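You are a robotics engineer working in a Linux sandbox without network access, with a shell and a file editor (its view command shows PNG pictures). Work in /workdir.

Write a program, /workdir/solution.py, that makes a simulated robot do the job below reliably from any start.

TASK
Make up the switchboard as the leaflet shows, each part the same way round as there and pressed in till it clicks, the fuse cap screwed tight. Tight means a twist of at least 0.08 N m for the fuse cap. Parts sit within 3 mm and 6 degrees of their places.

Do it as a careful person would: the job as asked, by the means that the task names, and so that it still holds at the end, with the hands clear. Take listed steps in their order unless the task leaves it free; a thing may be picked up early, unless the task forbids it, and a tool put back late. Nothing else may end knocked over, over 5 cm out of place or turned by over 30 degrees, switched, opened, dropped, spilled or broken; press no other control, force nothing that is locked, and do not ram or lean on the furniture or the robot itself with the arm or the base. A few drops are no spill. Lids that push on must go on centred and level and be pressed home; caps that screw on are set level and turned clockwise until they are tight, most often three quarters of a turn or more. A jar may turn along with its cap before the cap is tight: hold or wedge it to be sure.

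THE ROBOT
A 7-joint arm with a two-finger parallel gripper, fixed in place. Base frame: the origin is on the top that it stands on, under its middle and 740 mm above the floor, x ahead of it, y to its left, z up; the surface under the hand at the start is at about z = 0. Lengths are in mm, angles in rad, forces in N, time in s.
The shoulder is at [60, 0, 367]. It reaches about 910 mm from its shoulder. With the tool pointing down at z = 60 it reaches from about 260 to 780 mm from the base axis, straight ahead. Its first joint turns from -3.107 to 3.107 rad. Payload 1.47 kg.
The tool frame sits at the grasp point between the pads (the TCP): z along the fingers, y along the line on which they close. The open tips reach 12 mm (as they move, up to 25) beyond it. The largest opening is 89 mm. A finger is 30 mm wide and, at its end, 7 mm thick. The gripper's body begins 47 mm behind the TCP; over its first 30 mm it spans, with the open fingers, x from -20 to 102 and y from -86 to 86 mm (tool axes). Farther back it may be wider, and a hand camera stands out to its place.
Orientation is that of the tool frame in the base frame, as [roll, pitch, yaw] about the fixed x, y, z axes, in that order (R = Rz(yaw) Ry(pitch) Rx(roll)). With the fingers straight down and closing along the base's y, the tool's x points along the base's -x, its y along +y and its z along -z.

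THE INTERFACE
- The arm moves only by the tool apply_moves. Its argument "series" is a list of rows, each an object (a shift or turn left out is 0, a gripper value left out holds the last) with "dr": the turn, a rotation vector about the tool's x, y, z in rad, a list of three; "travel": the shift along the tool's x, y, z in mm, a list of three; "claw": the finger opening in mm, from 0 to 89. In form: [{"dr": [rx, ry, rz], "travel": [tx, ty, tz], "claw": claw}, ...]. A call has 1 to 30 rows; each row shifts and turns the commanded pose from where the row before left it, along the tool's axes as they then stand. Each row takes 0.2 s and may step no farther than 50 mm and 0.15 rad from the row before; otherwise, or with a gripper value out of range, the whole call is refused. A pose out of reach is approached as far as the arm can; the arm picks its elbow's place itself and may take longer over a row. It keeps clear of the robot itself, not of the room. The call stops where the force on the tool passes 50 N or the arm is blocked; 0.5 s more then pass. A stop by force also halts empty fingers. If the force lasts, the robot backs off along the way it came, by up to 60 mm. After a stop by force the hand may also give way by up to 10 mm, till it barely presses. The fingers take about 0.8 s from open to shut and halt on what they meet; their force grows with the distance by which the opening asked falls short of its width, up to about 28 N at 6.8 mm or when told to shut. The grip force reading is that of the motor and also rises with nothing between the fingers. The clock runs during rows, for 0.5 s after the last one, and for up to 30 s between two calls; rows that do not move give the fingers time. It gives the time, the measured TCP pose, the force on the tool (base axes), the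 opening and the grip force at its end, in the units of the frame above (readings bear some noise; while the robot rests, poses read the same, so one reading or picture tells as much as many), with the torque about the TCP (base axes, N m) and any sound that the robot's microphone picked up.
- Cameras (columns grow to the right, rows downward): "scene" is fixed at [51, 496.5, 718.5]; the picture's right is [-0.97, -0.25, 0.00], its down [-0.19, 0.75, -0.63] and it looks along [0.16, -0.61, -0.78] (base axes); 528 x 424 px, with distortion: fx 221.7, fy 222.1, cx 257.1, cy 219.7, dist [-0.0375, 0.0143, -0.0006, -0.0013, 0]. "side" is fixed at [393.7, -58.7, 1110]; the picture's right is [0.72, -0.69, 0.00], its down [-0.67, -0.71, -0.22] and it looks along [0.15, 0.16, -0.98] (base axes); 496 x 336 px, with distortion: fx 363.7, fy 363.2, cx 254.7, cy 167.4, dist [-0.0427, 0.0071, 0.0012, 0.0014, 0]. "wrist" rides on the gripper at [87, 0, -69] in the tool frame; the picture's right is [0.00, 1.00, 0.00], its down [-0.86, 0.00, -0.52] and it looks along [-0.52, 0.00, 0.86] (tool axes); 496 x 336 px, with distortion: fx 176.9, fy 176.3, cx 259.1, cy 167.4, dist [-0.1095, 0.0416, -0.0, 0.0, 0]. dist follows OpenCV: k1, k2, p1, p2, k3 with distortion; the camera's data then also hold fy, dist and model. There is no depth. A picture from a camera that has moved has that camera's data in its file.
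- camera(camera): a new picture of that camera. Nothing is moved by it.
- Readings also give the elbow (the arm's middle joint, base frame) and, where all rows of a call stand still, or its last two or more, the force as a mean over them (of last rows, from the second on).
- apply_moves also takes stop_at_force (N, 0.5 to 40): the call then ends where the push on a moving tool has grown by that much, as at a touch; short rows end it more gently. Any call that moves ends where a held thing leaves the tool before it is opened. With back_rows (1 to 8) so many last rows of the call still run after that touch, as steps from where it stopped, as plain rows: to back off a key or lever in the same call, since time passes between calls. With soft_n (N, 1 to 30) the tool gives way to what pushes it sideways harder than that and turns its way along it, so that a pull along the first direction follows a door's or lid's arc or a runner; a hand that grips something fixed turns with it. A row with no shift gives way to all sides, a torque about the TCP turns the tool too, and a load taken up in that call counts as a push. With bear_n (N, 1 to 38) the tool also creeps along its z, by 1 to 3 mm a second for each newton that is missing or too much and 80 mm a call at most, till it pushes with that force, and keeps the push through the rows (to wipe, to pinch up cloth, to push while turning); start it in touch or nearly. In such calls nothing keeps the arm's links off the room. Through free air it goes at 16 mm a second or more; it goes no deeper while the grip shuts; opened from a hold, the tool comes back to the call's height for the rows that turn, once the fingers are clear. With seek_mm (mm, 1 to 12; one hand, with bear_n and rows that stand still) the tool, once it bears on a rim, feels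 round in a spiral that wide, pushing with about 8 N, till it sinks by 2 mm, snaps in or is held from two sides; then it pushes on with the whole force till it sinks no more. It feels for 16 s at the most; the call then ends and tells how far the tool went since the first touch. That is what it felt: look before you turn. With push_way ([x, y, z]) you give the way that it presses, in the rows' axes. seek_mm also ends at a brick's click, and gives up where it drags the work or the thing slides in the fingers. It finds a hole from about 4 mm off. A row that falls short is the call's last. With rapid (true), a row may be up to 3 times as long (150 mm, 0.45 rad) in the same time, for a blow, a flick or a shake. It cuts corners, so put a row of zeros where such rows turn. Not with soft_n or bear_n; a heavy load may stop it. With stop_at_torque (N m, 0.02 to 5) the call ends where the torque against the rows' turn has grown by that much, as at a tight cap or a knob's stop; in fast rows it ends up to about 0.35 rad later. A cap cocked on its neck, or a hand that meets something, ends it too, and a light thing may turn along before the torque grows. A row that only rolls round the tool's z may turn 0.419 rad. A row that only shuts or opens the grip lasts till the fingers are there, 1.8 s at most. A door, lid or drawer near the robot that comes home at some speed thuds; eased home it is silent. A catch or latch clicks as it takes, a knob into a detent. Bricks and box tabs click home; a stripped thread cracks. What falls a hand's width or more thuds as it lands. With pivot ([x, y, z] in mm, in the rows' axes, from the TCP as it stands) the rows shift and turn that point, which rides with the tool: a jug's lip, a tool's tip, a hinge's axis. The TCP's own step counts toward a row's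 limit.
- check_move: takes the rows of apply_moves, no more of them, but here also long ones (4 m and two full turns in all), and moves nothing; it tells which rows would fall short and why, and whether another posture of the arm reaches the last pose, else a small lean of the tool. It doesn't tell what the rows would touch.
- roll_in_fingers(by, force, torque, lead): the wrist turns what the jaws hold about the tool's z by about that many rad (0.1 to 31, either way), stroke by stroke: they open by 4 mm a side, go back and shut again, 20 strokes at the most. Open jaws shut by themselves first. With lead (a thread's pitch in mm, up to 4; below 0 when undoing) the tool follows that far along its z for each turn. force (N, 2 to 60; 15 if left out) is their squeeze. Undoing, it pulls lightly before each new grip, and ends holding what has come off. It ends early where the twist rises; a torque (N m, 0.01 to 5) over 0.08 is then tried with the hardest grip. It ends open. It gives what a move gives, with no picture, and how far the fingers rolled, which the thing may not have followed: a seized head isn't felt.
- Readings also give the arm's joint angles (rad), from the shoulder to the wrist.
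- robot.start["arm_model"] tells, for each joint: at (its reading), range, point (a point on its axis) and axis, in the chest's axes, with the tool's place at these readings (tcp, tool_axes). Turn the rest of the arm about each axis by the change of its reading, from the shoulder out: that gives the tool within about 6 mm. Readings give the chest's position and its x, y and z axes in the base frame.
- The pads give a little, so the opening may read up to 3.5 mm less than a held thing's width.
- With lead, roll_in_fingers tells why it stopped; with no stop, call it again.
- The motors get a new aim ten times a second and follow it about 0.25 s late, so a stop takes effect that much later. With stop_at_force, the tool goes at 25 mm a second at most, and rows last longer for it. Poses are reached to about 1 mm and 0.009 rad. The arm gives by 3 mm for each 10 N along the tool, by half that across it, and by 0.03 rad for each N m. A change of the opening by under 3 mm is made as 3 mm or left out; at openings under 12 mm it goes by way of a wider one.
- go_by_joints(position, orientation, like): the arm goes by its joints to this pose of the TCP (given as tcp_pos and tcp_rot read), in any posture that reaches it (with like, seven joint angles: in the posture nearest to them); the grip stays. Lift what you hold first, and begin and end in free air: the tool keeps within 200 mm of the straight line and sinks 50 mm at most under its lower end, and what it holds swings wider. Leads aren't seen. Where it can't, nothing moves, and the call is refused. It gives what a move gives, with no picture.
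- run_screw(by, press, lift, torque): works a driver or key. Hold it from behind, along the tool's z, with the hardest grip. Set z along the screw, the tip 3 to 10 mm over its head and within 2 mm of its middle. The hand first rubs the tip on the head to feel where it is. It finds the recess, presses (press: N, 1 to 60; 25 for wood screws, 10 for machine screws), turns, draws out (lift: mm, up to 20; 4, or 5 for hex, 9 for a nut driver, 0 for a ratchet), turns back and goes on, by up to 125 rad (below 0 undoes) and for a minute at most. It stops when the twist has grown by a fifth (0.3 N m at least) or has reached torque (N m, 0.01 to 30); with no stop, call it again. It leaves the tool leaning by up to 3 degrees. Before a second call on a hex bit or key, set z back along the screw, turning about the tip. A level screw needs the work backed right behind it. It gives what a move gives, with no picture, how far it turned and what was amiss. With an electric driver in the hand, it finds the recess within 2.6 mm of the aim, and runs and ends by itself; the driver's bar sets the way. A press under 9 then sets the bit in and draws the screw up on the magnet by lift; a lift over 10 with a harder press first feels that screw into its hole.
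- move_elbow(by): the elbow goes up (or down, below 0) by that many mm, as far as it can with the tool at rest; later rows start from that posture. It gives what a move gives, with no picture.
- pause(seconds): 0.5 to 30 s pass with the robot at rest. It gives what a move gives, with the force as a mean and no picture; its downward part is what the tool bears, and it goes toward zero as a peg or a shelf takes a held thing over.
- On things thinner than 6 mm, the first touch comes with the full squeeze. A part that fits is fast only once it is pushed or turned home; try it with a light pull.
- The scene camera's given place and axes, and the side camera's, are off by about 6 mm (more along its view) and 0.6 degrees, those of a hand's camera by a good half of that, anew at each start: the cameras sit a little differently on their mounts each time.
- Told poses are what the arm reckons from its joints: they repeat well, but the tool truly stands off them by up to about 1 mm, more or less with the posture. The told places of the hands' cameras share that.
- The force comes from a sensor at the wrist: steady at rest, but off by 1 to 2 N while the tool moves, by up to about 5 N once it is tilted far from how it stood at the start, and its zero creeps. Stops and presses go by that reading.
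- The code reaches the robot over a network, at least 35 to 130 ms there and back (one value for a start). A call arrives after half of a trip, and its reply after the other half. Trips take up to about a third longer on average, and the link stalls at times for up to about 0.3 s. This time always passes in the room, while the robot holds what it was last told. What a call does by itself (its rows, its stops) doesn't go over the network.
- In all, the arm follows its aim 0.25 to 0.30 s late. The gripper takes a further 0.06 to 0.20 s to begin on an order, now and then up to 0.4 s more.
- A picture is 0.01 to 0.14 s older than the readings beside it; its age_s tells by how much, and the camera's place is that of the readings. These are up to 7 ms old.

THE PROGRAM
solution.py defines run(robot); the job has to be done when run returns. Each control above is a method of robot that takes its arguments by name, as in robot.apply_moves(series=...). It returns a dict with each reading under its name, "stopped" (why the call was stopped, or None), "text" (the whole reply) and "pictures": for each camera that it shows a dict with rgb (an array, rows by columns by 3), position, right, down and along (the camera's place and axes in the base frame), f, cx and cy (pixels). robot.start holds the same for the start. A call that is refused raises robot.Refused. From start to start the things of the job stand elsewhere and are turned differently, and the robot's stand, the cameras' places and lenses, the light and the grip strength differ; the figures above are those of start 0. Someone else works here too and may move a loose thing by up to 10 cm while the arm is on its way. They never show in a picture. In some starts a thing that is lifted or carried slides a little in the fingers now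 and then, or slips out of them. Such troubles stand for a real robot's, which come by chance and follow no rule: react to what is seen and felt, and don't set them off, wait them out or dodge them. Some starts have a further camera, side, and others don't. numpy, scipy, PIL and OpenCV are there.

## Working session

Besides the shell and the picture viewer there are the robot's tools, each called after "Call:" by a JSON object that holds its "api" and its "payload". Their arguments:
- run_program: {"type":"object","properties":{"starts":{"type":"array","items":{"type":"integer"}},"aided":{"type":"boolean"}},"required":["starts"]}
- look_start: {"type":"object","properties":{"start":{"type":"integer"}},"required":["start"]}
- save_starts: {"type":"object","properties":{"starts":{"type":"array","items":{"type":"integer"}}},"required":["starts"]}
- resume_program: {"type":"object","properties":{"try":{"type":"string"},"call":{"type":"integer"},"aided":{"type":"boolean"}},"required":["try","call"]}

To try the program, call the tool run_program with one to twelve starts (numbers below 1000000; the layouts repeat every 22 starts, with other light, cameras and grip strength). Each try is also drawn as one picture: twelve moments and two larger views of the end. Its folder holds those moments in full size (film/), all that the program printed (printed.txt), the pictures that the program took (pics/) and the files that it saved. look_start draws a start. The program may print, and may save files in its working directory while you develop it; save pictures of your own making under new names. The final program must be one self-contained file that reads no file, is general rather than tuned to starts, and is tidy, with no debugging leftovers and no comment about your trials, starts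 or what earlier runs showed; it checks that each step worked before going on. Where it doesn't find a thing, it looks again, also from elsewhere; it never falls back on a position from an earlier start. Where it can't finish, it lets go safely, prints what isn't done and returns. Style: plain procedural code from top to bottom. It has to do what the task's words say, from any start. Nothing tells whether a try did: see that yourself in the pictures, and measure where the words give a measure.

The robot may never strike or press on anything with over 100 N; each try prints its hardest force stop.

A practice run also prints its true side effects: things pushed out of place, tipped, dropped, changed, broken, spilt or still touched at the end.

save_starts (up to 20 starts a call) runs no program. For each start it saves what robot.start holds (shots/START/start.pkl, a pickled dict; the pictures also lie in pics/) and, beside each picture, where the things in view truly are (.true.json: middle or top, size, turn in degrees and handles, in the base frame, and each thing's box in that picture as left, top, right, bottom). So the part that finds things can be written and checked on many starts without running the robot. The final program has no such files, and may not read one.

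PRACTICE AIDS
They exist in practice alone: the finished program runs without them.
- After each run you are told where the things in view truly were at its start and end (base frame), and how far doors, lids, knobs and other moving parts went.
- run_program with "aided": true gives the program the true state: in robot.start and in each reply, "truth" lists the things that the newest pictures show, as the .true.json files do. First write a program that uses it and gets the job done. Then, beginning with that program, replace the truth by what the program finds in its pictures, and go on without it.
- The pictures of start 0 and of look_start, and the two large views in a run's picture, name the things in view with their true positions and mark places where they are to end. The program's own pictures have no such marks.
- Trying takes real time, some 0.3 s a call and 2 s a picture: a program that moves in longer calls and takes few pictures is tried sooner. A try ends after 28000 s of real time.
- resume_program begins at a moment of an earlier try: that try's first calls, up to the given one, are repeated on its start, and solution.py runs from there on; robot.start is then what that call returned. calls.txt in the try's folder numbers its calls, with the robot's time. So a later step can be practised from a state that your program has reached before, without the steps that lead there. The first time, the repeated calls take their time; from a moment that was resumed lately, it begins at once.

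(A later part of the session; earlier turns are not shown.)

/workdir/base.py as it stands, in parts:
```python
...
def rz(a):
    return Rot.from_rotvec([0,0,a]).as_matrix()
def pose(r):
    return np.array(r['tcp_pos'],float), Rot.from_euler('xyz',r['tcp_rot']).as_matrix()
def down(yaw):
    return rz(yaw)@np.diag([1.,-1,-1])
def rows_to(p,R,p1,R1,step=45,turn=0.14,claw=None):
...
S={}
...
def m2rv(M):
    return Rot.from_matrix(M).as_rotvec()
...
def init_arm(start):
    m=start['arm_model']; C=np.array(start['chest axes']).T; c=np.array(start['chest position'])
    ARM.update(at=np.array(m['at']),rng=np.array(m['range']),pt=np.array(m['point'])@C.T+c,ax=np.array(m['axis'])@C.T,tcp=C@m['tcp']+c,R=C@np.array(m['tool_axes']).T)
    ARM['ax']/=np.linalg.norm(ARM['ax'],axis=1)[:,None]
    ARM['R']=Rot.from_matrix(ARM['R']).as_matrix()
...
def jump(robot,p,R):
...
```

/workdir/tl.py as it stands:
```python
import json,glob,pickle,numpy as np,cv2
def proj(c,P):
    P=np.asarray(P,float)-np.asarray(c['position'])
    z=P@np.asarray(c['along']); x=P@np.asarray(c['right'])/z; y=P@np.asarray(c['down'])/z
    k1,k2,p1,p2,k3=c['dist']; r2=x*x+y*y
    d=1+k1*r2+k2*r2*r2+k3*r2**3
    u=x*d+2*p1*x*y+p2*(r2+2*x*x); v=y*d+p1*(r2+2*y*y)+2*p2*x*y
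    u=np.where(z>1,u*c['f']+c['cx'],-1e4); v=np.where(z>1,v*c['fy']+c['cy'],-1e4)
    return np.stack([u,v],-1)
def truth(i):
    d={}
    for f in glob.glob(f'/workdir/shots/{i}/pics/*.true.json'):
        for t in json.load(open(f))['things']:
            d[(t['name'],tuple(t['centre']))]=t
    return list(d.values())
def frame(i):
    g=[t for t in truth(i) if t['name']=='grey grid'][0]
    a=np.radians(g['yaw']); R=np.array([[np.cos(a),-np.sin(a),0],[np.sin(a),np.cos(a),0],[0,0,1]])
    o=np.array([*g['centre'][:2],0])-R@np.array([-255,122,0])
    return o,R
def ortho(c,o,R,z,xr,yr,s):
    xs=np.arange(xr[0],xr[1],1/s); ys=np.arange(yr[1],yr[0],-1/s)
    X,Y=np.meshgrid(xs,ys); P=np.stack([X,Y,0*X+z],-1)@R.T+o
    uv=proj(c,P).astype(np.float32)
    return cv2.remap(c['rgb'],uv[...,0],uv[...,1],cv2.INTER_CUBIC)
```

Call:
{"api": "run_program", "payload": {"starts": [14], "aided": true}}

```text
start 14: the program ran to its end; ended at 82 s after 64 calls; force stops 0; side effects: none; picture: runs/007_start14/film.png
truly, at the start (base frame, mm): neutral bar middle [514.0, 32.0, 21.0], turned 124.0 degrees; earth bar middle [609.0, -74.0, 21.0], turned -45.0 degrees; grey grid middle [407.0, 146.0, 26.0], turned -45.0 degrees; indicator lamp middle [310.0, 71.0, 29.0], turned -45.0 degrees; fuse holder middle [618.0, -238.0, 30.0], turned -45.0 degrees; light switch middle [385.0, -4.0, 30.0], turned -45.0 degrees; light switch middle [272.0, 108.0, 30.0], turned -45.0 degrees; light switch middle [655.0, -275.0, 30.0], turned -45.0 degrees; bell push middle [693.0, -313.0, 30.0], turned -45.0 degrees; fan regulator middle [272.0, -1.0, 32.0], turned -45.0 degrees; socket module middle [326.0, -56.0, 28.0], turned -45.0 degrees; socket module middle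 [572.0, -357.0, 28.0], turned 14.0 degrees; charger module middle [430.0, -266.0, 16.0], turned 172.0 degrees; power switch middle [347.0, 33.0, 30.0], turned -45.0 degrees; power switch middle [743.0, -371.0, 30.0], turned 90.0 degrees; gold face plate middle [768.0, -215.0, 28.0], turned -45.0 degrees
truly, at the end (base frame, mm): neutral bar middle [514.0, 32.0, 21.0], turned 124.0 degrees; earth bar middle [609.0, -74.0, 21.0], turned -45.0 degrees; grey grid middle [407.0, 146.0, 26.0], turned -45.0 degrees; indicator lamp middle [310.0, 71.0, 29.0], turned -45.0 degrees; fuse holder middle [618.0, -238.0, 30.0], turned -45.0 degrees; light switch middle [385.0, -4.0, 30.0], turned -45.0 degrees; light switch middle [272.0, 108.0, 30.0], turned -45.0 degrees; light switch middle [655.0, -275.0, 30.0], turned -45.0 degrees; bell push middle [693.0, -313.0, 30.0], turned -45.0 degrees; fan regulator middle [272.0, -1.0, 32.0], turned -45.0 degrees; socket module middle [326.0, -56.0, 28.0], turned -45.0 degrees; socket module middle [572.0, -357.0, 28.0], turned 14.0 degrees; charger module middle [430.0, -266.0, 16.0], turned 172.0 degrees; power switch middle [347.0, 33.0, 30.0], turned -45.0 degrees; power switch middle [743.0, -371.0, 30.0], turned 90.0 degrees; gold face plate middle [768.0, -215.0, 28.0], turned -45.0 degrees
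0.001 -0.   ] None [0.96, 0.117, -0.351, 2.663, -0.445, 0.37, 1.813] []
go err [ 0.2 -0.8  0.6] [-0.004  0.003 -0.004] None [0.112, 0.103, 0.016, 2.672, 0.78, 0.522, -1.374] []
go err [-0.4  0.3 -0. ] [0.006 0.    0.005] None [1.717, 0.311, -1.061, 2.66, 2.979, 0.0, -3.039] []
go err [ 0.1  0.7 -0.4] [ 0.003  0.001 -0.002] None [1.972, 0.248, -1.328, 2.66, 2.948, -0.091, -3.044] []
go err [0.4 0.1 1.8] [-0.008 -0.     0.   ] None [0.949, 0.456, -1.319, 2.313, 0.627, 0.806, -1.592] []
go err [-0.5 -1.   0.2] [ 0.004 -0.002 -0.001] None [0.93, 0.461, -1.306, 2.306, 0.63, 0.817, -1.597] []
go err [0.8 0.4 1.3] [ 0.    -0.003  0.001] None [-0.08, 1.215, -0.73, 0.96, 0.951, 1.182, -1.573] []
go err [-0.9  0.2 -1.5] [0.005 0.001 0.001] None [0.422, 1.21, -1.012, 1.351, 1.04, 0.951, 0.08] []
go err [-6.4 33.8  1. ] [-0.172  0.069  0.471] None [-0.302, 1.454, -0.705, 0.396, 0.963, 1.454, -0.888] []
go err [-0.4 -0.3  0.1] [0.002 0.002 0.001] None [-0.286, 1.408, -0.716, 0.438, 0.965, 1.47, -0.897] []
go err [2.2 0.3 0.3] [0.002 0.    0.001] None [0.737, 0.651, -0.918, 2.082, 0.754, 0.784, -1.442] []
go err [-1.2  0.  -0.7] [0.002 0.    0.001] None [0.663, 0.719, -0.817, 2.082, 0.834, 0.709, -1.494] []
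go err [-0.4  0.5  0.3] [-0.004 -0.004 -0.005] None [0.29, 0.667, -0.475, 2.119, 1.545, 0.639, -2.241] []
go err [-0.5 -0.2 -0.3] [-0.002  0.     0.   ] None [0.354, 0.464, -0.552, 2.197, 1.316, 0.635, -2.044] []
go err [ 71.6 -13.6   1.2] [ 0.056  0.031 -0.131] None [0.443, -0.346, -0.052, 3.067, 2.398, -0.127, -2.166] []
go err [ 72.1 -13.4  52.7] [ 0.057  0.031 -0.133] None [0.445, -0.344, -0.054, 3.065, 2.398, -0.126, -2.168] []
go err [ 80.3 -13.4  66.2] [ 0.07  -0.169 -0.127] None [0.445, -0.344, -0.054, 3.067, 2.398, -0.126, -2.168] []
[257.1, 8.4, 131.1] [-3.128, -0.332, 0.14]
[257.1, 8.4, 131.1] [-3.128, -0.332, 0.14]
[257.1, 8.4, 131.1] [-3.128, -0.332, 0.14]
[257.1, 8.4, 131.1] [-3.128, -0.332, 0.14]
[257.1, 8.4, 131.1] [-3.128, -0.332, 0.14]
[257.7, 9.1, 131.1] [-3.127, -0.331, 0.129]
[258.3, 8.5, 131.2] [-3.127, -0.331, 0.131]
[258.2, 8.5, 131.1] [-3.123, -0.335, 0.124]
[258.5, 8.6, 131.2] [-3.124, -0.335, 0.126]
{'name': 'cartridge fuse', 'centre': [604.0, -18.0, 28.0], 'size': [6.0, 6.0, 32.0], 'yaw': -45.0, 'tilt': 0, 'foot_top_z': [12.0, 44.0]}
{'fan regulator', 'earth bar', 'power switch', 'cartridge fuse', 'socket module', 'indicator lamp', 'bell push', 'charger module', 'neutral bar', 'fuse holder', 'light switch', 'gold face plate', 'grey grid'}
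```

```bash
cd /workdir; head -16 runs/007_start14/printed.txt | cut -c1-130; python3 - <<'E'
import cv2,glob,numpy as np,pickle
p=pickle.load(open('/workdir/runs/007_start14/pics.pkl','rb'))
ims=[x[0]['rgb'][...,::-1] for x in p]; print(len(ims))
cv2.imwrite('/workdir/v/b.png',np.vstack([np.hstack([ims[j] for j in k]) for k in ((0,1,3),(12,13,15),(17,20,21),(22,23,7))]))
E
```

```text
jump 0.0 [ 0.   -0.45 -0.    2.46  0.    1.13  0.  ] [0.0, -0.445, 0.0, 2.461, 0.0, 1.124, 0.002] [ 0.1 -0.  -0.1] 3.6 None
go err [-0.  -0.5 -0.3] [0.006 0.    0.   ] None [-0.066, 0.169, -0.241, 2.306, 0.07, 0.677, -1.143] []
go err [ 0.3  1.1 -0.1] [-0.003 -0.006 -0.001] None [-0.246, 0.593, -0.206, 1.674, 0.251, 1.276, -1.349] []
go err [-0.5 -0.5  0.6] [-0.002  0.004  0.008] None [0.051, -0.037, -0.332, 2.695, -1.03, 0.23, -0.082] []
go err [ 0.9  0.4 -0.4] [ 0.005 -0.007 -0.008] None [-0.042, 0.159, -0.501, 2.436, 0.833, 0.641, -2.026] []
go err [-0.3 -1.1  1.3] [-0.002  0.007  0.005] None [0.431, 0.387, -0.588, 2.028, -0.028, 0.965, -0.902] []
go err [ 0.4  1.3 -0.3] [-0.002  0.001  0.004] None [0.674, 0.035, -0.855, 2.578, -0.239, 0.387, 0.824] []
go err [ 0.1 -0.3 -0.8] [ 0.001  0.004 -0.005] None [0.716, 0.529, -0.899, 2.044, 0.312, 0.902, 2.002] []
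go err [-0.5  0.5  0.4] [-0.003 -0.    -0.   ] None [1.182, 0.445, -1.166, 2.398, 0.106, 0.511, 2.328] []
go err [ 0.5 -0.4  0.5] [ 0.007  0.002 -0.   ] None [0.494, 0.188, -0.742, 2.335, 0.213, 0.672, 0.38] []
go err [-0.2  0.1 -0.3] [-0.004 -0.002  0.001] None [0.23, 0.143, -0.578, 2.346, 0.119, 0.677, -1.22] []
go err [0.2 0.7 0.1] [ 0.003  0.006 -0.006] None [-0.073, 0.452, -0.305, 1.897, 0.251, 1.018, -2.876] []
go err [-0.5  0.  -0.1] [-0.002 -0.002  0.005] None [0.251, 0.145, -0.6, 2.344, 0.127, 0.681, -1.223] []
go err [-0.6  0.7  0.3] [0.    0.002 0.001] None [0.688, -0.007, -0.257, 2.885, 0.737, 0.101, -1.08] []
go err [ 0.2 -0.4 -0.1] [-0.004 -0.001 -0.   ] None [0.96, 0.117, -0.351, 2.663, -0.445, 0.37, 1.813] []
go err [ 0.2 -0.8  0.6] [-0.004  0.003 -0.004] None [0.112, 0.103, 0.016, 2.672, 0.78, 0.522, -1.374] []
24
```

View /workdir/v/b.png

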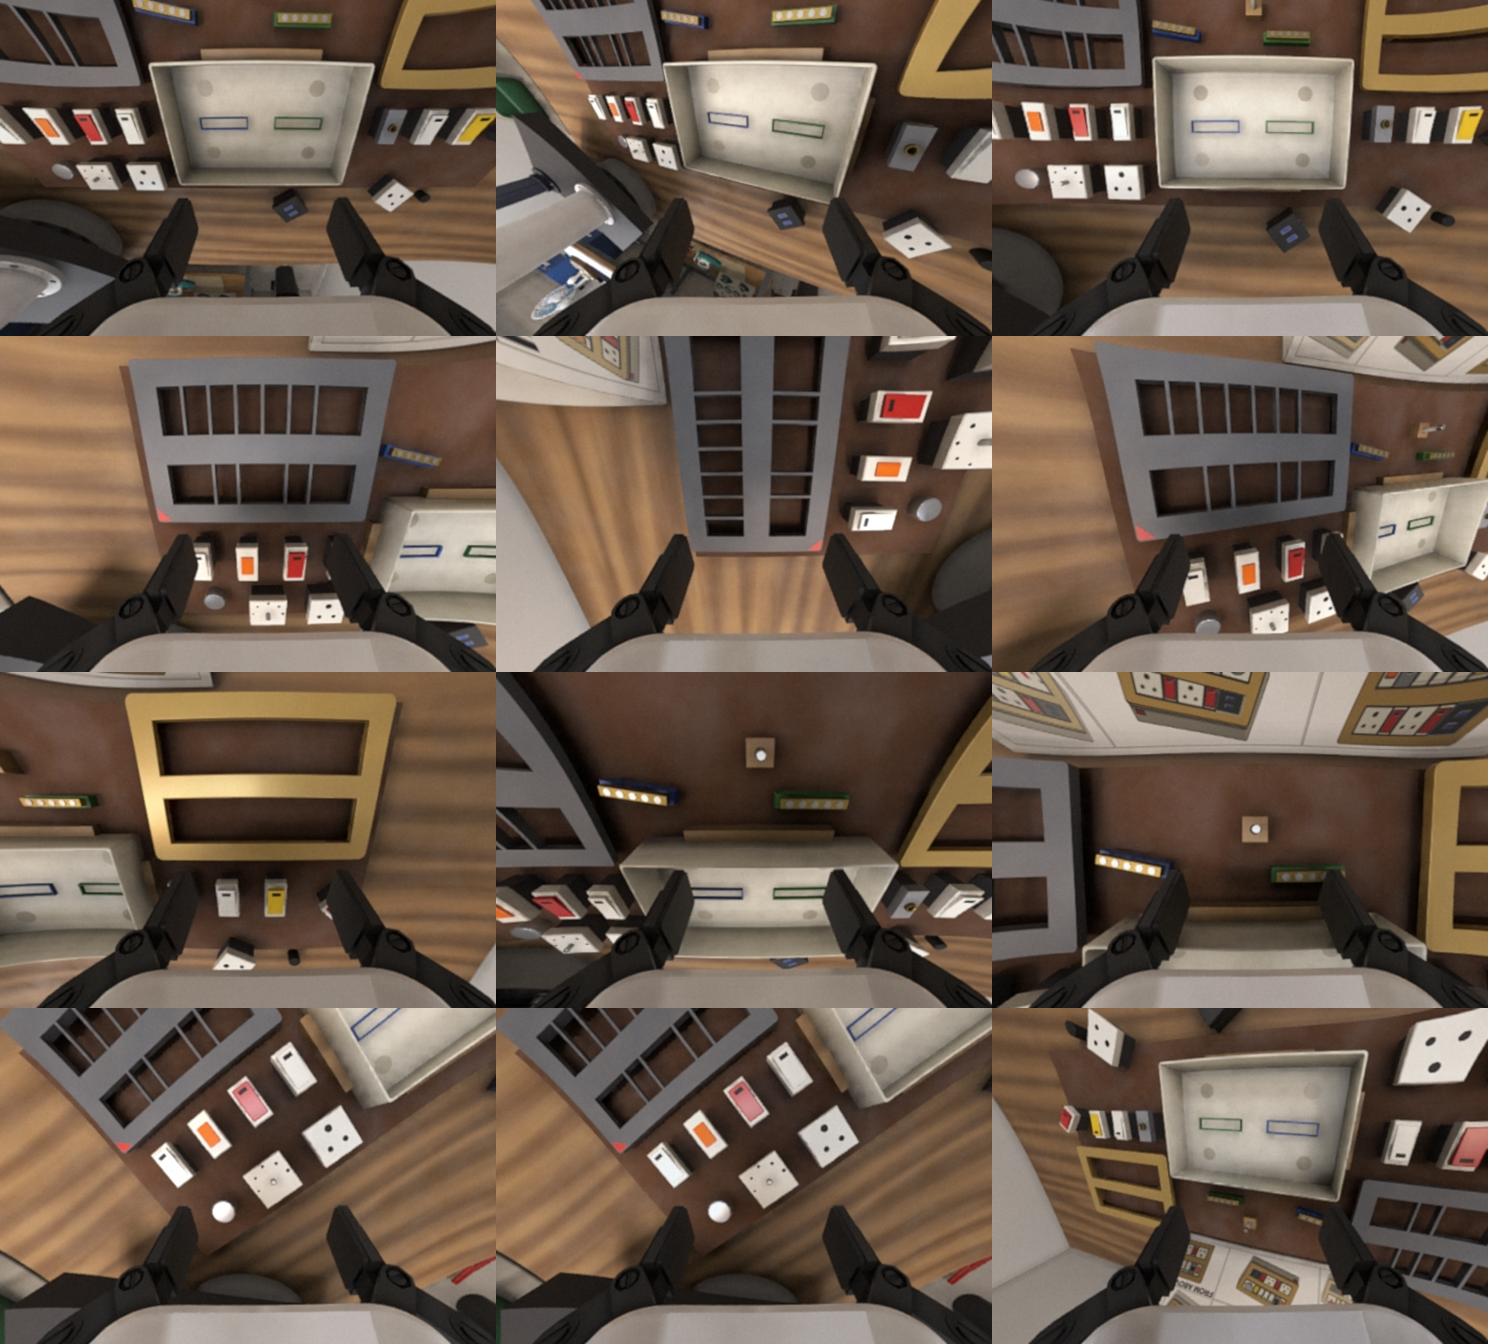

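```bash
cd /workdir; cat > meas.py <<'E'
import numpy as np,cv2,pickle
from scipy.optimize import least_squares
from scipy.ndimage import map_coordinates
from tl import *
def rv2m(v): return cv2.Rodrigues(np.asarray(v,float))[0]
def fix(c,h):
    R=np.array([c['right'],c['down'],c['along']]).T
    d=dict(c); d['position']=c['position']+R@h[:3]; R=R@rv2m(h[3:6]/100)
    d['right'],d['down'],d['along']=R.T; return d
def rect(x0,x1,y0,y1,z,m=3):
    return [((x0+m,y0,z),(x1-m,y0,z)),((x1,y0+m,z),(x1,y1-m,z)),((x1-m,y1,z),(x0+m,y1,z)),((x0,y1-m,z),(x0,y0+m,z))]
def samp(segs,n=12):
    s=np.array(segs,float); t=np.linspace(0,1,n)[None,:,None]
    P=s[:,:1]*(1-t)+s[:,1:]*t; T=(s[:,1]-s[:,0]); T/=np.linalg.norm(T,axis=1)[:,None]
    return P.reshape(-1,3),np.repeat(T,n,0)
def search(c,P,T,w,pol=0):
    u=proj(c,P); t=proj(c,P+T*.5)-u; t/=np.linalg.norm(t,axis=1)[:,None]+1e-9; n=np.c_[t[:,1],-t[:,0]]
    s=np.arange(-w-1,w+1.01,.25)
    q=u[:,None]+n[:,None]*s[None,:,None]
    g=c.setdefault('g',c['rgb'].astype(np.float32))
    pr=sum(cv2.remap(g,(q[...,0]+k*t[:,:1]).astype(np.float32),(q[...,1]+k*t[:,1:]).astype(np.float32),cv2.INTER_CUBIC) for k in(-1.5,0,1.5))/3
    d=pr[:,4:]-pr[:,:-4]; s2=s[2:-2]
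    m=np.linalg.norm(d,axis=2) if pol==0 else pol*d.sum(2)/1.7
    k=np.clip((m*np.exp(-(s2/w)**2*.7)).argmax(1),1,len(s2)-2); i=np.arange(len(k))
    for _ in range(3): k=np.clip(k+(m[i,k+1]>m[i,k])*1-(m[i,k-1]>m[i,k])*1,1,len(s2)-2)
    a,b,e=m[i,k-1],m[i,k],m[i,k+1]; off=s2[k]+.25*np.clip(.5*(a-e)/(a-2*b+e-1e-9),-1,1)
    fing=(u[:,1]>195)&(abs(u[:,0]-259)>60)|(u[:,1]>290)
    ok=(b>10)&(u[:,0]>5)&(u[:,0]<490)&(u[:,1]>5)&~fing
    return u+n*off[:,None],n,ok
def fit(cams,model,x0,h,free_h=False,ws=(6,4,3,2,1.5,1.5),pol=0,o=None,K=None,n=12):
    x=np.r_[x0,h] if free_h else np.array(x0,float); nx=len(x0)
    def pts(x):
        P,T=samp(model(x[:nx]),n); return P@K.T+o,T@K.T
    for w in ws:
        hh=x[nx:] if free_h else h
        P,T=pts(x); obs=[search(fix(c,hh),P,T,w,pol) for c in cams]
        def res(x):
            P,_=pts(x); hh=x[nx:] if free_h else h
            return np.concatenate([((proj(fix(c,hh),P)-u)*nn).sum(1)[ok] for c,(u,nn,ok) in zip(cams,obs)]+[(x[:nx]-x0)*.02])
        r=least_squares(res,x,loss='cauchy',f_scale=w/5); x=r.x
    return x,np.median(abs(r.fun))
E
python3 - <<'E'
from meas import *
np.set_printoptions(precision=2,suppress=True,linewidth=150)
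cams=[p[0] for p in pickle.load(open('runs/007_start14/pics.pkl','rb'))]
o,K=frame(14); o=np.array([501.,-120.5,0])
def turn(segs,a,cx=0,cy=0):
    s=np.array(segs,float); return s@rv2m([0,0,a/100]).T+[cx,cy,0]
def m(x): return np.r_[turn(rect(-x[3],x[3],-x[4],x[4],x[5],8),x[2],x[0],x[1]),turn(rect(-x[9],x[9],-x[10],x[10],x[11],8),x[8],x[6],x[7]),turn(rect(-x[15],x[15],-x[16],x[16],x[17],8),x[14],x[12],x[13])]
x,e=fit(cams[:20],m,[0,0,0,113,75,62,-255,122,0,113,75,32,255,122,0,115,77,32],np.zeros(6),True,ws=(10,8,6,4,3,2,2),pol=-1,o=o,K=K,n=20)
print(x[:18].reshape(3,6),x[18:],e)
x,e=fit(cams[:20],m,[0,0,0,113,75,62,-255,122,0,113,75,32,255,122,0,115,77,32],np.zeros(6),True,ws=(10,8,6,4,3,2,2),pol=1,o=o,K=K,n=20)
print(x[:18].reshape(3,6),x[18:],e)
E
```

```text
[[   0.39   -5.27   -0.02  110.06   72.02   55.43]
 [-263.77  135.26   -0.19  124.79   74.67   11.63]
 [ 256.44  119.4     0.11  116.78   80.67   35.  ]] [-2.35  0.42 -0.02 -0.72  0.56  0.14] 0.19597483879265165
[[   0.5    -5.09   -0.09  112.92   74.95   56.85]
 [-254.12  121.96   -0.09  113.03   75.03   31.66]
 [ 255.66  121.56   -0.07  114.99   76.85   31.58]] [-2.73  1.58 -0.43 -0.16  0.69  0.24] 0.13982709154413636
```

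```bash
cd /workdir; python3 - <<'E'
from meas import *
np.set_printoptions(precision=2,suppress=True,linewidth=150)
h=np.array([-2.73,1.58,-0.43,-0.16,0.69,0.24])
cams=[p[0] for p in pickle.load(open('runs/007_start14/pics.pkl','rb'))]
c6=[p[0] for p in pickle.load(open('runs/006_start14/pics.pkl','rb'))][:14]
o,K=frame(14); o=np.array([501.,-120.5,0])+K@[.8,-.2,0]
def R(name,cs,x0,pol,ws=(3,2,1.5,1.5),m=2,fz=False):
    def mod(x): return rect(x[0]-x[2]/2,x[0]+x[2]/2,x[1]-x[3]/2,x[1]+x[3]/2,x0[4] if fz else x[4],m)
    x,e=fit(cs,mod,x0,h,ws=ws,pol=pol,o=o,K=K); print(name,x,round(e,2))
G=cams[12:16]
R('grid',G,[-255,122,226,150,32],1,m=8)
for cx,w in [(-80.5,21),(-57.5,21),(-34.5,21),(-11.5,21),(11.5,21),(34.5,21),(69,44)]:
    R('slot top %g'%cx,G,[-255+cx,122+34,w,42,32],-1,ws=(3,2,1.5,1),fz=True)
for cx,w in [(-69,44),(-34.5,21),(0,44),(34.5,21),(69,44)]:
    R('slot bot %g'%cx,G,[-255+cx,122-34,w,42,32],-1,ws=(3,2,1.5,1),fz=True)
P=cams[17:20]
R('plate',P,[255,122,230,154,32],1,m=8)
R('win',P,[255,122+34,185,46,32],-1,fz=True);R('win',P,[255,122-34,185,46,32],-1,fz=True)
B=cams[:12]
R('box',B,[0,-5,226,150,57],1,m=8)
R('clipL outer',B,[-50,-5,65,17,16],-1);R('clipR outer',B,[50,-5,65,17,16],-1)
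R('clipL in',B,[-50,-5,60,12,16],1,ws=(1.5,1,1));R('clipR in',B,[50,-5,60,12,16],1,ws=(1.5,1,1))
A=cams[:16]+cams[22:]+c6[:4]+[c6[10]]
for x in(-324,-271,-218,-165): R('mod',A,[x,0,23,45,44],1)
R('sock',A,[-170,-78,46,45,44],1);R('fan',A,[-247,-78,46,45,44],1)
R('lamp lens',A,[-271,0,13,22,46],-1);R('rocker',A,[-218,0,18,36,47],-1);R('mark',A,[-165,11,9,4,48],-1,m=1)
im=[ortho(fix(cams[12],h),o,K,32,(-375,-135),(40,204),3),ortho(fix(cams[3],h),o,K,16,(-120,120),(-87,77),3)]
im2=[ortho(fix(cams[22],h),o,K,44,(-340,-220),(-119,-37),6),ortho(fix(cams[21],h),o,K,30,(-120,120),(30,194),3)]
cv2.imwrite('v/a.png',np.vstack([np.hstack(im),np.hstack(im2)])[...,::-1])
E
```

```text
grid [-254.92  122.12  225.74  149.67   31.94] 0.11
slot top -80.5 [-337.17  156.28   20.18   40.56   32.  ] 0.13
slot top -57.5 [-313.7   156.2    20.2    40.73   32.  ] 0.11
slot top -34.5 [-290.27  156.1    20.18   40.76   32.  ] 0.09
slot top -11.5 [-266.8   156.15   20.19   40.83   32.  ] 0.1
slot top 11.5 [-243.29  156.13   20.26   40.83   32.  ] 0.11
slot top 34.5 [-219.8   156.07   20.39   40.8    32.  ] 0.13
slot top 69 [-184.62  156.08   43.9    40.81   32.  ] 0.1
slot bot -69 [-325.46   88.37   43.68   40.58   32.  ] 0.11
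slot bot -34.5 [-290.3    88.28   20.28   40.59   32.  ] 0.1
slot bot 0 [-255.18   88.28   43.71   40.73   32.  ] 0.1
slot bot 34.5 [-219.91   88.15   20.19   40.75   32.  ] 0.09
slot bot 69 [-184.71   88.16   43.65   40.73   32.  ] 0.1
plate [254.82 121.78 229.97 153.62  31.63] 0.1
win [254.76 155.84 188.94  46.54  32.  ] 0.17
win [253.65  88.01 187.03  46.73  32.  ] 0.16
box [ -0.32  -4.88 225.76 149.91  56.88] 0.15
clipL outer [-50.16  -4.68  65.67  17.79  17.43] 0.13
clipR outer [49.93 -4.83 65.81 17.74 17.4 ] 0.15
clipL in [-50.23  -4.78  60.11  12.05  16.76] 0.12
clipR in [49.94 -4.9  59.89 11.94 16.76] 0.12
mod [-323.99    0.09   23.29   45.43   42.85] 0.18
mod [-271.02    0.1    23.23   45.54   43.01] 0.23
mod [-218.13    0.11   23.46   45.54   43.1 ] 0.22
mod [-165.1     0.09   23.32   45.47   43.18] 0.17
sock [-170.2   -77.7    46.65   45.63   43.32] 0.17
fan [-247.14  -77.73   46.9    45.74   43.07] 0.19
lamp lens [-271.02    0.01   13.97   23.96   44.05] 0.19
rocker [-218.03    0.15   17.95   35.72   44.13] 0.23
mark [-165.02   12.09    8.79    3.6    47.6 ] 0.15
```

View /workdir/v/a.png

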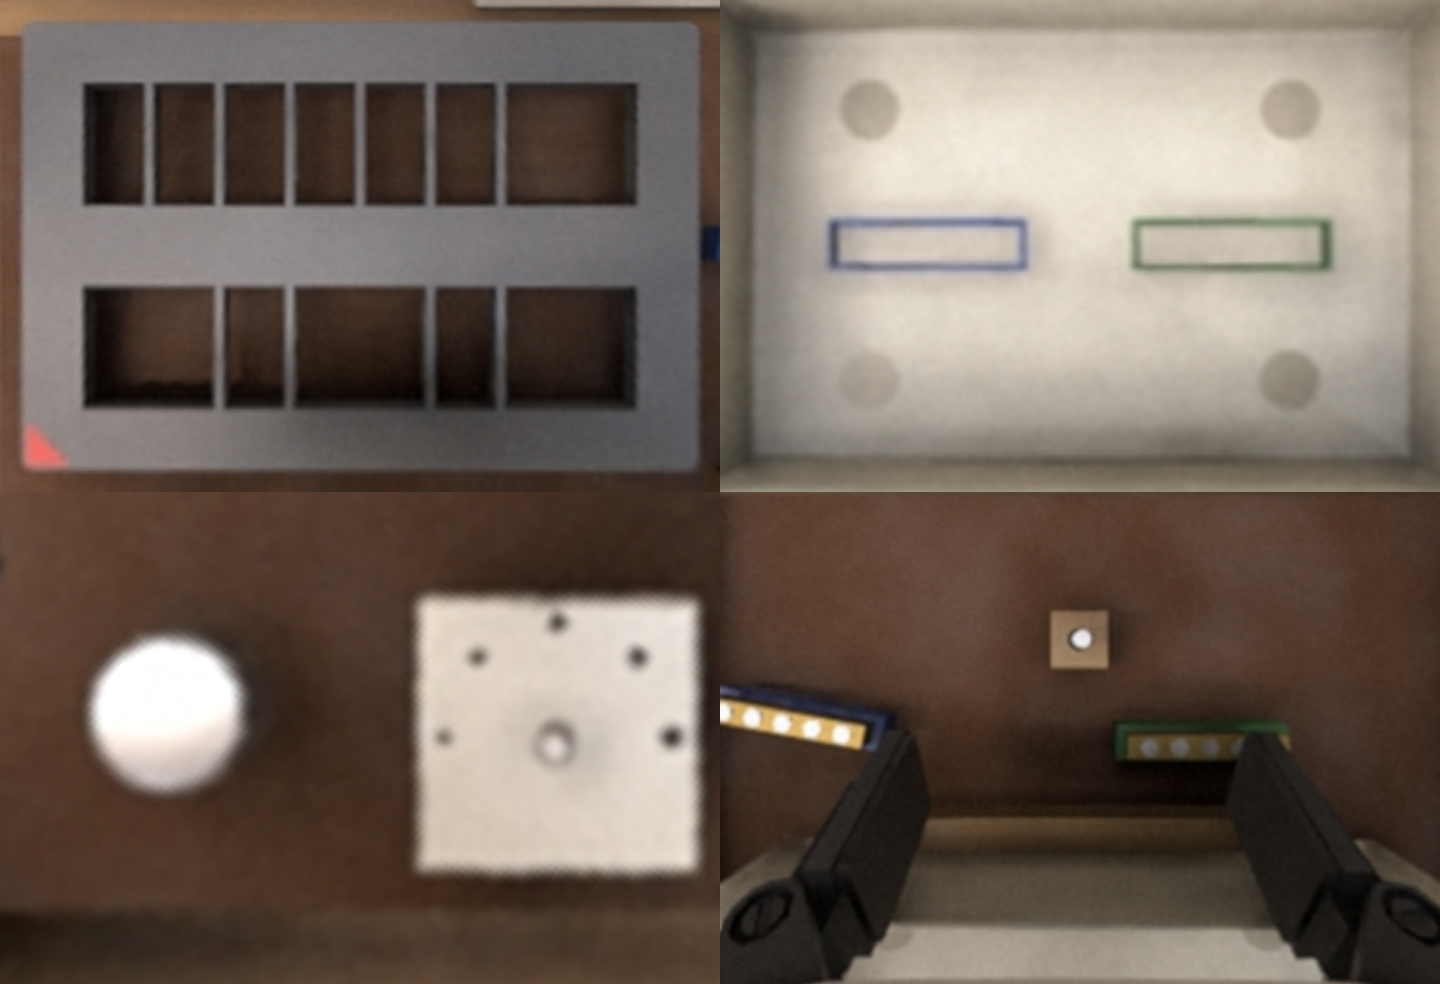

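```bash
cd /workdir; cat >> base.py <<'E'
def act(robot,rows,**kw):
    S['r']=r=robot.apply_moves(series=rows,**kw); return r
def say(tag,r=None):
    r=r or S['r']
    extra=[l for l in r['text'].split('\n') if l.split(':')[0] not in('time','tcp_pos','tcp_rot','force','torque','opening','finger_force','joint angles','elbow','chest position','chest axes')]
    p=KK.T@(np.array(r['tcp_pos'])-OO)
    print(tag,'t%.0f'%r['time'],p.round(1),'F',(KK.T@r['force']).round(1),'T',r['torque'],'open',r['opening'],r['finger_force'],r['stopped'],extra)
def mv(robot,p1,R1,n=1,**kw):
    p,R=pose(S['r']); claw=kw.pop('claw',None); step=kw.pop('step',45)
    rows=rows_to(p,R,np.array(p1,float),R1,claw=claw,step=step)
    for k in range(0,len(rows),30): act(robot,rows[k:k+30],**kw)
    for k in range(n-1):
        p,R=pose(S['r']); act(robot,rows_to(p,R,np.array(p1,float),R1))
def err(p1,R1):
    p,R=pose(S['r']); return (p-p1).round(1),(1000*m2rv(R@R1.T)).round()
KK=rz(np.radians(-45)); OO=np.array([501,-120.5,0])+KK@[.6,-5.1,0]
def kp(x,y,z): return OO+KK@[x,y,z]
def kd(yaw): return KK@down(yaw)
E
cat base.py > solution.py; cat >> solution.py <<'E'
def run(robot):
    S['r']=robot.start; init_arm(robot.start)
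    jump(robot,[400,0,330],down(0))
    rng=np.random.default_rng(0)
    for k in range(4):
        p=kp(*rng.uniform(-80,80,2),120); R=kd(0)
        for j in range(5):
            mv(robot,p,R); print(*err(p,R),end=' | ')
        print()
    print('dither')
    for k in range(4):
        p=kp(*rng.uniform(-80,80,2),120); R=kd(0)
        jump(robot,p,R); print(*err(p,R),end=' | ')
        for j in range(2):
            rows=[];last=np.zeros(6)
            for a in [3,-2.5,2,-1.6,1.3,-1,.8,-.6,.4,-.2,0]:
                v=a*np.array([1,1,1,.008,.008,.008]); d=v-last; last=v
                rows+=[{'travel':list(d[:3]),'dr':list(d[3:])},{}]
            act(robot,rows); print(*err(p,R),end=' | ')
        print()
    for w in (89,70,60,46,35,27,20,12,6,0):
        mv(robot,kp(220,-50,60),kd(0),claw=w); act(robot,[{}]*4)
        act(robot,[{'travel':[0,0,18]}])
        act(robot,[{'travel':[0,0,2]}]*15,stop_at_force=4); say(w)
        act(robot,[{'travel':[0,0,-1]},{},{},{}]); say('  ')
E
```

```text
(no output)
```

Call:
{"api": "run_program", "payload": {"starts": [14], "aided": true}}

```text
start 14: the program ran to its end; ended at 139 s after 83 calls; force stops 0; side effects: sb switch is still touched; picture: runs/008_start14/film.png
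truly, at the start (base frame, mm): neutral bar middle [514.0, 32.0, 21.0], turned 124.0 degrees; earth bar middle [609.0, -74.0, 21.0], turned -45.0 degrees; grey grid middle [407.0, 146.0, 26.0], turned -45.0 degrees; indicator lamp middle [310.0, 71.0, 29.0], turned -45.0 degrees; fuse holder middle [618.0, -238.0, 30.0], turned -45.0 degrees; light switch middle [385.0, -4.0, 30.0], turned -45.0 degrees; light switch middle [272.0, 108.0, 30.0], turned -45.0 degrees; light switch middle [655.0, -275.0, 30.0], turned -45.0 degrees; bell push middle [693.0, -313.0, 30.0], turned -45.0 degrees; fan regulator middle [272.0, -1.0, 32.0], turned -45.0 degrees; socket module middle [326.0, -56.0, 28.0], turned -45.0 degrees; socket module middle [572.0, -357.0, 28.0], turned 14.0 degrees; charger module middle [430.0, -266.0, 16.0], turned 172.0 degrees; power switch middle [347.0, 33.0, 30.0], turned -45.0 degrees; power switch middle [743.0, -371.0, 30.0], turned 90.0 degrees; gold face plate middle [768.0, -215.0, 28.0], turned -45.0 degrees
truly, at the end (base frame, mm): neutral bar middle [514.0, 32.0, 21.0], turned 125.0 degrees; earth bar middle [609.0, -74.0, 21.0], turned -45.0 degrees; grey grid middle [407.0, 146.0, 26.0], turned -45.0 degrees; indicator lamp middle [310.0, 71.0, 29.0], turned -45.0 degrees; fuse holder middle [618.0, -238.0, 30.0], turned -45.0 degrees; light switch middle [385.0, -4.0, 30.0], turned -45.0 degrees; light switch middle [272.0, 108.0, 30.0], turned -45.0 degrees; light switch middle [637.0, -312.0, 31.0], turned -45.0 degrees; bell push middle [693.0, -313.0, 30.0], turned -45.0 degrees; fan regulator middle [272.0, -1.0, 32.0], turned -45.0 degrees; socket module middle [326.0, -56.0, 28.0], turned -45.0 degrees; socket module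 middle [538.0, -384.0, 16.0], turned 40.0 degrees; charger module middle [430.0, -266.0, 16.0], turned 172.0 degrees; power switch middle [347.0, 33.0, 30.0], turned -45.0 degrees; power switch middle [743.0, -371.0, 30.0], turned 90.0 degrees; gold face plate middle [768.0, -215.0, 28.0], turned -45.0 degrees
.8 -48.4  48.8] F [-0.6  0.6  1.7] T [-0.03, 0.08, 0.01] open 29.5 18.1 stopped in row 3: the force on the tool changed by as much as was asked; the commanded pose now lies on the row's line, as far along as the tool got ["joints allow a turn about the tool's z of: [3.142, -3.84]", "stopped in row 3: the force on the tool changed by as much as was asked; the commanded pose now lies on the row's line, as far along as the tool got"]
   t121 [222.7 -48.4  48.9] F [-0.   0.8  0.1] T [-0.08, 0.09, 0.0] open 29.5 18.1 None ['mean force: [0.65, 0.47, 0.41]', "joints allow a turn about the tool's z of: [3.142, -3.84]"]
12 t125 [222.3 -49.5  48. ] F [0.3 1.1 1.2] T [-0.06, 0.12, 0.01] open 30.0 18.9 stopped in row 3: the force on the tool changed by as much as was asked; the commanded pose now lies on the row's line, as far along as the tool got ["joints allow a turn about the tool's z of: [3.142, -3.84]", "stopped in row 3: the force on the tool changed by as much as was asked; the commanded pose now lies on the row's line, as far along as the tool got"]
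   t127 [220.2 -50.5  48.1] F [0.6 0.8 0.9] T [-0.02, 0.11, 0.01] open 30.0 18.8 None ['mean force: [0.81, 0.16, 1.04]', "joints allow a turn about the tool's z of: [3.142, -3.84]"]
6 t131 [221.2 -49.3  47.8] F [0.1 0.6 1. ] T [-0.02, 0.05, 0.01] open 30.5 18.6 stopped in row 3: the force on the tool changed by as much as was asked; the commanded pose now lies on the row's line, as far along as the tool got ["joints allow a turn about the tool's z of: [3.142, -3.84]", "stopped in row 3: the force on the tool changed by as much as was asked; the commanded pose now lies on the row's line, as far along as the tool got"]
   t133 [220.2 -49.3  48. ] F [-0.   0.4  0.2] T [-0.04, 0.04, 0.01] open 30.5 19.5 None ['mean force: [0.54, 0.3, 0.47]', "joints allow a turn about the tool's z of: [3.142, -3.84]"]
0 t137 [220.5 -49.7  47.4] F [-0.   0.8  1.3] T [-0.05, 0.05, 0.01] open 30.5 19.3 stopped in row 3: the force on the tool changed by as much as was asked; the commanded pose now lies on the row's line, as far along as the tool got ["joints allow a turn about the tool's z of: [3.142, -3.84]", "stopped in row 3: the force on the tool changed by as much as was asked; the commanded pose now lies on the row's line, as far along as the tool got"]
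   t139 [219.6 -50.8  47.5] F [0.1 0.7 0.2] T [-0.04, 0.08, 0.01] open 30.5 19.6 None ['mean force: [0.69, 0.42, 0.19]', "joints allow a turn about the tool's z of: [3.142, -3.84]"]
```

```bash
cd /workdir; head -11 runs/008_start14/printed.txt | cut -c1-260
python3 - <<'E'
s=open('/workdir/base.py').read()
s=s.replace("'chest position','chest axes')]","'chest position','chest axes','joints allow a turn about the tool\\'s z of') and not l.startswith('stopped in')]").replace("r['stopped'],extra)","(r['stopped'] or '')[:60],extra)")
open('/workdir/base.py','w').write(s)
E
cat base.py > solution.py; cat >> solution.py <<'E'
def run(robot):
    S['r']=robot.start; init_arm(robot.start)
    jump(robot,[400,0,330],down(0))
    jump(robot,kp(-50,-200,120),kd(np.pi/2))
    for w in (89,70,60,46,35,27,20,12,6,0):
        mv(robot,kp(-50,-200,50),kd(np.pi/2),claw=w); act(robot,[{}]*4)
        act(robot,[{'travel':[0,0,22]}])
        act(robot,[{'travel':[0,0,1]}]*25,stop_at_force=3); say(w)
        act(robot,[{'travel':[0,0,2]},{},{},{}]); say('  ')
    mv(robot,kp(-50,-200,100),kd(np.pi/2))
E
```

```text
jump 0.0 [ 0.   -0.45 -0.    2.46  0.    1.13  0.  ] [0.0, -0.445, 0.0, 2.461, 0.0, 1.124, 0.002] [ 0.1 -0.  -0.1] 3.6 None
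[-0.3  0.1 -0.4] [ 2. 10.  0.] | [-0.4  0.1 -0.2] [ 1. -4.  1.] | [0.7 0.1 1. ] [ 1. -4.  1.] | [-0.5 -0.  -0.5] [-5.  3.  1.] | [-0.2  0.2 -0.3] [ 1. -4.  1.] | 
[ 0.6 -0.   0.1] [ 0. -7.  0.] | [0.  0.2 0.8] [ 0.  8. -7.] | [-0.6  0.4 -0.5] [ 3. -3.  0.] | [ 0.4 -0.2 -0.6] [-5.  3.  1.] | [ 0.2 -0.2  0.9] [ 1. -4.  0.] | 
[-0.1  0.6 -1.9] [4. 6. 0.] | [-0.6 -1.2  0.8] [-3. -3. -1.] | [ 0.1  1.1 -0.3] [-3. -3. -1.] | [ 0.3 -0.4  0.8] [ 4.  3. -1.] | [ 0.3 -0.5 -0.4] [ 4.  3. -1.] | 
[-1.   0.4 -0.3] [-4. -3.  0.] | [ 1.1  0.2 -0.2] [-2. -2.  0.] | [-0.7  0.2 -0.4] [ 4.  3. -1.] | [ 0.2 -0.5  0.7] [-2. -3.  0.] | [ 0.2 -0.6 -0.4] [-2. -3.  0.] | 
dither
jump 0.0 [-0.16  0.43  0.    2.13 -0.    0.58  0.62] [-0.145, 0.431, -0.016, 2.135, 0.005, 0.574, 0.621] [-0.4  0.1 -0.4] 25.1 None
[-0.4  0.1 -0.4] [-3. -1.  0.] | [-0.5  0.   0.1] [-0. -5. -4.] | [-0.1 -0.2  0.1] [ 3. -3.  1.] | 
jump 0.0 [-0.48  0.36  0.    2.25 -0.    0.53  0.31] [-0.459, 0.361, -0.017, 2.246, 0.017, 0.531, 0.293] [0.2 0.7 0.3] 37.4 None
[0.2 0.7 0.3] [ 1. -4.  1.] | [0.3 0.5 0.2] [ 1. -4.  1.] | [-0.2  1.   0.2] [ 0.  3. -4.] | 
jump 0.0 [-0.47  0.38  0.    2.22 -0.    0.54  0.31] [-0.487, 0.384, 0.014, 2.211, -0.012, 0.55, 0.325] [ 0.1 -0.1  0. ] 49.3 None
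```

Call:
{"api": "run_program", "payload": {"starts": [14], "aided": true}}

```text
start 14: the program ran to its end; ended at 79 s after 53 calls; force stops 0; side effects: none; picture: runs/009_start14/film.png
truly, at the start (base frame, mm): neutral bar middle [514.0, 32.0, 21.0], turned 124.0 degrees; earth bar middle [609.0, -74.0, 21.0], turned -45.0 degrees; grey grid middle [407.0, 146.0, 26.0], turned -45.0 degrees; indicator lamp middle [310.0, 71.0, 29.0], turned -45.0 degrees; fuse holder middle [618.0, -238.0, 30.0], turned -45.0 degrees; light switch middle [385.0, -4.0, 30.0], turned -45.0 degrees; light switch middle [272.0, 108.0, 30.0], turned -45.0 degrees; light switch middle [655.0, -275.0, 30.0], turned -45.0 degrees; bell push middle [693.0, -313.0, 30.0], turned -45.0 degrees; fan regulator middle [272.0, -1.0, 32.0], turned -45.0 degrees; socket module middle [326.0, -56.0, 28.0], turned -45.0 degrees; socket module middle [572.0, -357.0, 28.0], turned 14.0 degrees; charger module middle [430.0, -266.0, 16.0], turned 172.0 degrees; power switch middle [347.0, 33.0, 30.0], turned -45.0 degrees; power switch middle [743.0, -371.0, 30.0], turned 90.0 degrees; gold face plate middle [768.0, -215.0, 28.0], turned -45.0 degrees
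truly, at the end (base frame, mm): neutral bar middle [514.0, 32.0, 21.0], turned 124.0 degrees; earth bar middle [609.0, -74.0, 21.0], turned -45.0 degrees; grey grid middle [407.0, 146.0, 26.0], turned -45.0 degrees; indicator lamp middle [310.0, 71.0, 29.0], turned -45.0 degrees; fuse holder middle [618.0, -238.0, 30.0], turned -45.0 degrees; light switch middle [385.0, -4.0, 30.0], turned -45.0 degrees; light switch middle [272.0, 108.0, 30.0], turned -45.0 degrees; light switch middle [655.0, -275.0, 30.0], turned -45.0 degrees; bell push middle [693.0, -313.0, 30.0], turned -45.0 degrees; fan regulator middle [272.0, -1.0, 32.0], turned -45.0 degrees; socket module middle [326.0, -56.0, 28.0], turned -45.0 degrees; socket module middle [572.0, -357.0, 28.0], turned 14.0 degrees; charger module middle [430.0, -266.0, 16.0], turned 172.0 degrees; power switch middle [347.0, 33.0, 30.0], turned -45.0 degrees; power switch middle [743.0, -371.0, 30.0], turned 90.0 degrees; gold face plate middle [768.0, -215.0, 28.0], turned -45.0 degrees
.2  0.1  4.7] T [0.0, 0.02, 0.0] open 88.8 0.1  ['mean force: [-0.12, 0.28, 4.69]']
70 t22 [ -50.2 -199.8   18.8] F [-0.2 -0.2  0.5] T [-0.02, -0.06, 0.0] open 70.1 0.1 stopped in row 10: the force on the tool changed by as much  []
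   t24 [ -50.  -199.8   18.7] F [-1.1 -0.2  5.1] T [0.04, 0.02, 0.0] open 70.3 2.0  ['mean force: [-0.97, 0.52, 5.21]']
60 t30 [ -50.7 -200.    20.9] F [-0.1  0.1  0.5] T [-0.04, 0.02, 0.01] open 60.5 0.3 stopped in row 8: the force on the tool changed by as much a []
   t31 [ -50.4 -200.    20.8] F [-1.3  0.1  5. ] T [-0.02, 0.05, 0.01] open 60.7 1.3  ['mean force: [-0.64, 1.0, 4.96]']
46 t37 [ -50.2 -200.2   23.4] F [-0.1  0.4 -0.3] T [-0.05, 0.03, 0.0] open 46.3 0.1 stopped in row 5: the force on the tool changed by as much a []
   t38 [ -50.1 -200.2   23.3] F [-1.5  0.2  5.2] T [0.0, 0.06, 0.02] open 46.8 0.3  ['mean force: [-0.75, 1.34, 5.21]']
35 t43 [ -49.8 -200.2   24.6] F [-0.3  0.3  0.1] T [-0.06, 0.01, 0.0] open 35.3 0.0 stopped in row 4: the force on the tool changed by as much a []
   t45 [ -49.5 -200.2   24.5] F [-1.6  0.6  5.3] T [-0.07, 0.08, 0.0] open 35.5 0.4  ['mean force: [-0.92, 1.29, 5.42]']
27 t50 [ -50.5 -199.7   25.1] F [-0.2  0.5 -0.1] T [-0.07, 0.06, 0.01] open 25.7 0.1 stopped in row 3: the force on the tool changed by as much a []
   t52 [ -50.2 -199.8   25. ] F [-1.5  0.5  5.4] T [-0.04, 0.1, 0.01] open 25.7 0.2  ['mean force: [-0.74, 1.34, 5.15]']
20 t57 [ -50.2 -199.9   25.2] F [-0.1  0.2  0.1] T [-0.03, 0.0, 0.01] open 20.4 0.0 stopped in row 3: the force on the tool changed by as much a []
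   t58 [ -50.  -200.    25.3] F [-1.4 -0.   5.1] T [0.02, 0.05, 0.02] open 20.4 1.1  ['mean force: [-0.69, 0.96, 5.29]']
12 t63 [ -50.5 -200.2   25.2] F [-0.   0.6 -0.4] T [-0.07, 0.06, 0.01] open 12.5 0.1 stopped in row 3: the force on the tool changed by as much a []
   t65 [ -50.3 -200.2   25.2] F [-1.5  0.4  5.3] T [-0.02, 0.08, 0.01] open 12.0 0.1  ['mean force: [-0.78, 1.36, 5.33]']
6 t70 [ -50.7 -200.2   24.9] F [0.5 0.5 0.1] T [-0.02, 0.08, 0.01] open 6.5 0.1 stopped in row 3: the force on the tool changed by as much a []
   t72 [ -50.5 -200.1   24.9] F [-2.2  0.4  6.2] T [0.03, 0.16, 0.01] open 6.7 1.1  ['mean force: [-1.41, 1.72, 6.27]']
0 t76 [ -49.7 -200.1   24.5] F [-0.   0.1 -0.2] T [-0.02, 0.0, 0.0] open 0.0 12.3 stopped in row 4: the force on the tool changed by as much a []
   t78 [ -49.7 -200.1   24.5] F [-1.5  0.1  5.7] T [0.03, 0.07, 0.0] open 0.0 12.7  ['mean force: [-1.02, 1.26, 5.59]']
```

```bash
cd /workdir; cat >> base.py <<'E'
def tip(w): return 25.2-55+np.sqrt(55**2-((w-17)/2)**2)
PICS=[]
def shot(robot):
    r=robot.camera(camera='wrist'); PICS.append((r['pictures']['wrist'],S['r']['tcp_pos'],S['r']['tcp_rot'])); pickle.dump(PICS,open('pics.pkl','wb')); S['truth']=r.get('truth')
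def tr(name):
    for t in S['truth']:
        if name in t['name']: print('   truth',t['name'],(KK.T@(t['centre']-OO)).round(1),t['yaw']+45,t['tilt'],t['foot_top_z'])
def pick(robot,x,y,ztip,yaw,w,wopen,H=130):
    R=kd(yaw)
    mv(robot,kp(x,y,H),R,claw=wopen); mv(robot,kp(x,y,ztip+tip(w)+30),R); mv(robot,kp(x,y,ztip+tip(w)),R,n=2,step=15); say('at')
    act(robot,[{'claw':0},{},{},{}]); say('grip')
    p,R1=pose(S['r']); 
    mv(robot,kp(x,y,H),R); act(robot,[{}]*3); say('lifted')
    return p-kp(x,y,0)
def lower(robot,x,y,z,yaw,d,H=130,dist=14,f=4):
    R=kd(yaw)
    mv(robot,kp(x,y,H),R); mv(robot,kp(x,y,z),R,n=2); say('over'); shot(robot)
    act(robot,[{'travel':[0,0,1]}]*dist,stop_at_force=f); say('touch')
def press(robot,f):
    act(robot,[{}]*10,bear_n=f); say('bear %d'%f)
def up(robot,w,H=130):
    act(robot,[{'claw':w},{},{},{}]); say('open'); p,R=pose(S['r']); mv(robot,[p[0],p[1],H],R)
E
cat base.py > solution.py; cat >> solution.py <<'E'
def run(robot):
    S['r']=robot.start; init_arm(robot.start); P=np.pi/2
    jump(robot,[400,0,330],down(0))
    g=pick(robot,43,115,18,0,12,30)
    lower(robot,50,0,18+tip(12)+12,0,g)
    for f in(5,10,20,30): press(robot,f)
    up(robot,30); shot(robot); tr('bar')
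    g=pick(robot,-98.7,122.3,18,np.radians(-11),12,30)
    lower(robot,-50,1,18+tip(12)+12,0,g)
    press(robot,5)
    act(robot,[{}]*3,bear_n=25,seek_mm=3); say('seek')
    up(robot,30); shot(robot); tr('bar')
    g=pick(robot,-255,127-34,22,P,50,62)
    shot(robot); tr('grid')
    lower(robot,0,-34,22+tip(50)+42,P,g,dist=20)
    for f in(5,10): press(robot,f)
    up(robot,62); shot(robot); tr('grid')
    mv(robot,kp(0,0,100),kd(0),claw=0)
    act(robot,[{'travel':[0,0,1]}]*20,stop_at_force=4); say('touch')
    for f in(10,20,30): press(robot,f)
    act(robot,[{'travel':[0,0,-30],'claw':0}]*2); mv(robot,kp(0,0,150),kd(P),claw=60); shot(robot); tr('grid')
    for (x,tx,dx,dy) in [(-271,-82.25,0,0),(165,-58.75,1,0),(-324,-35.25,0,1.5),(-165,-11.75,2,2)]:
        g=pick(robot,x,5,35,0,45,60)
        shot(robot)
        lower(robot,tx+dx,34+dy,35+tip(45)+55,0,g,dist=30)
        press(robot,5)
        act(robot,[{}]*3,bear_n=25,seek_mm=4); say('seek')
        up(robot,60); shot(robot); tr('l')
E
```

```text
(no output)
```

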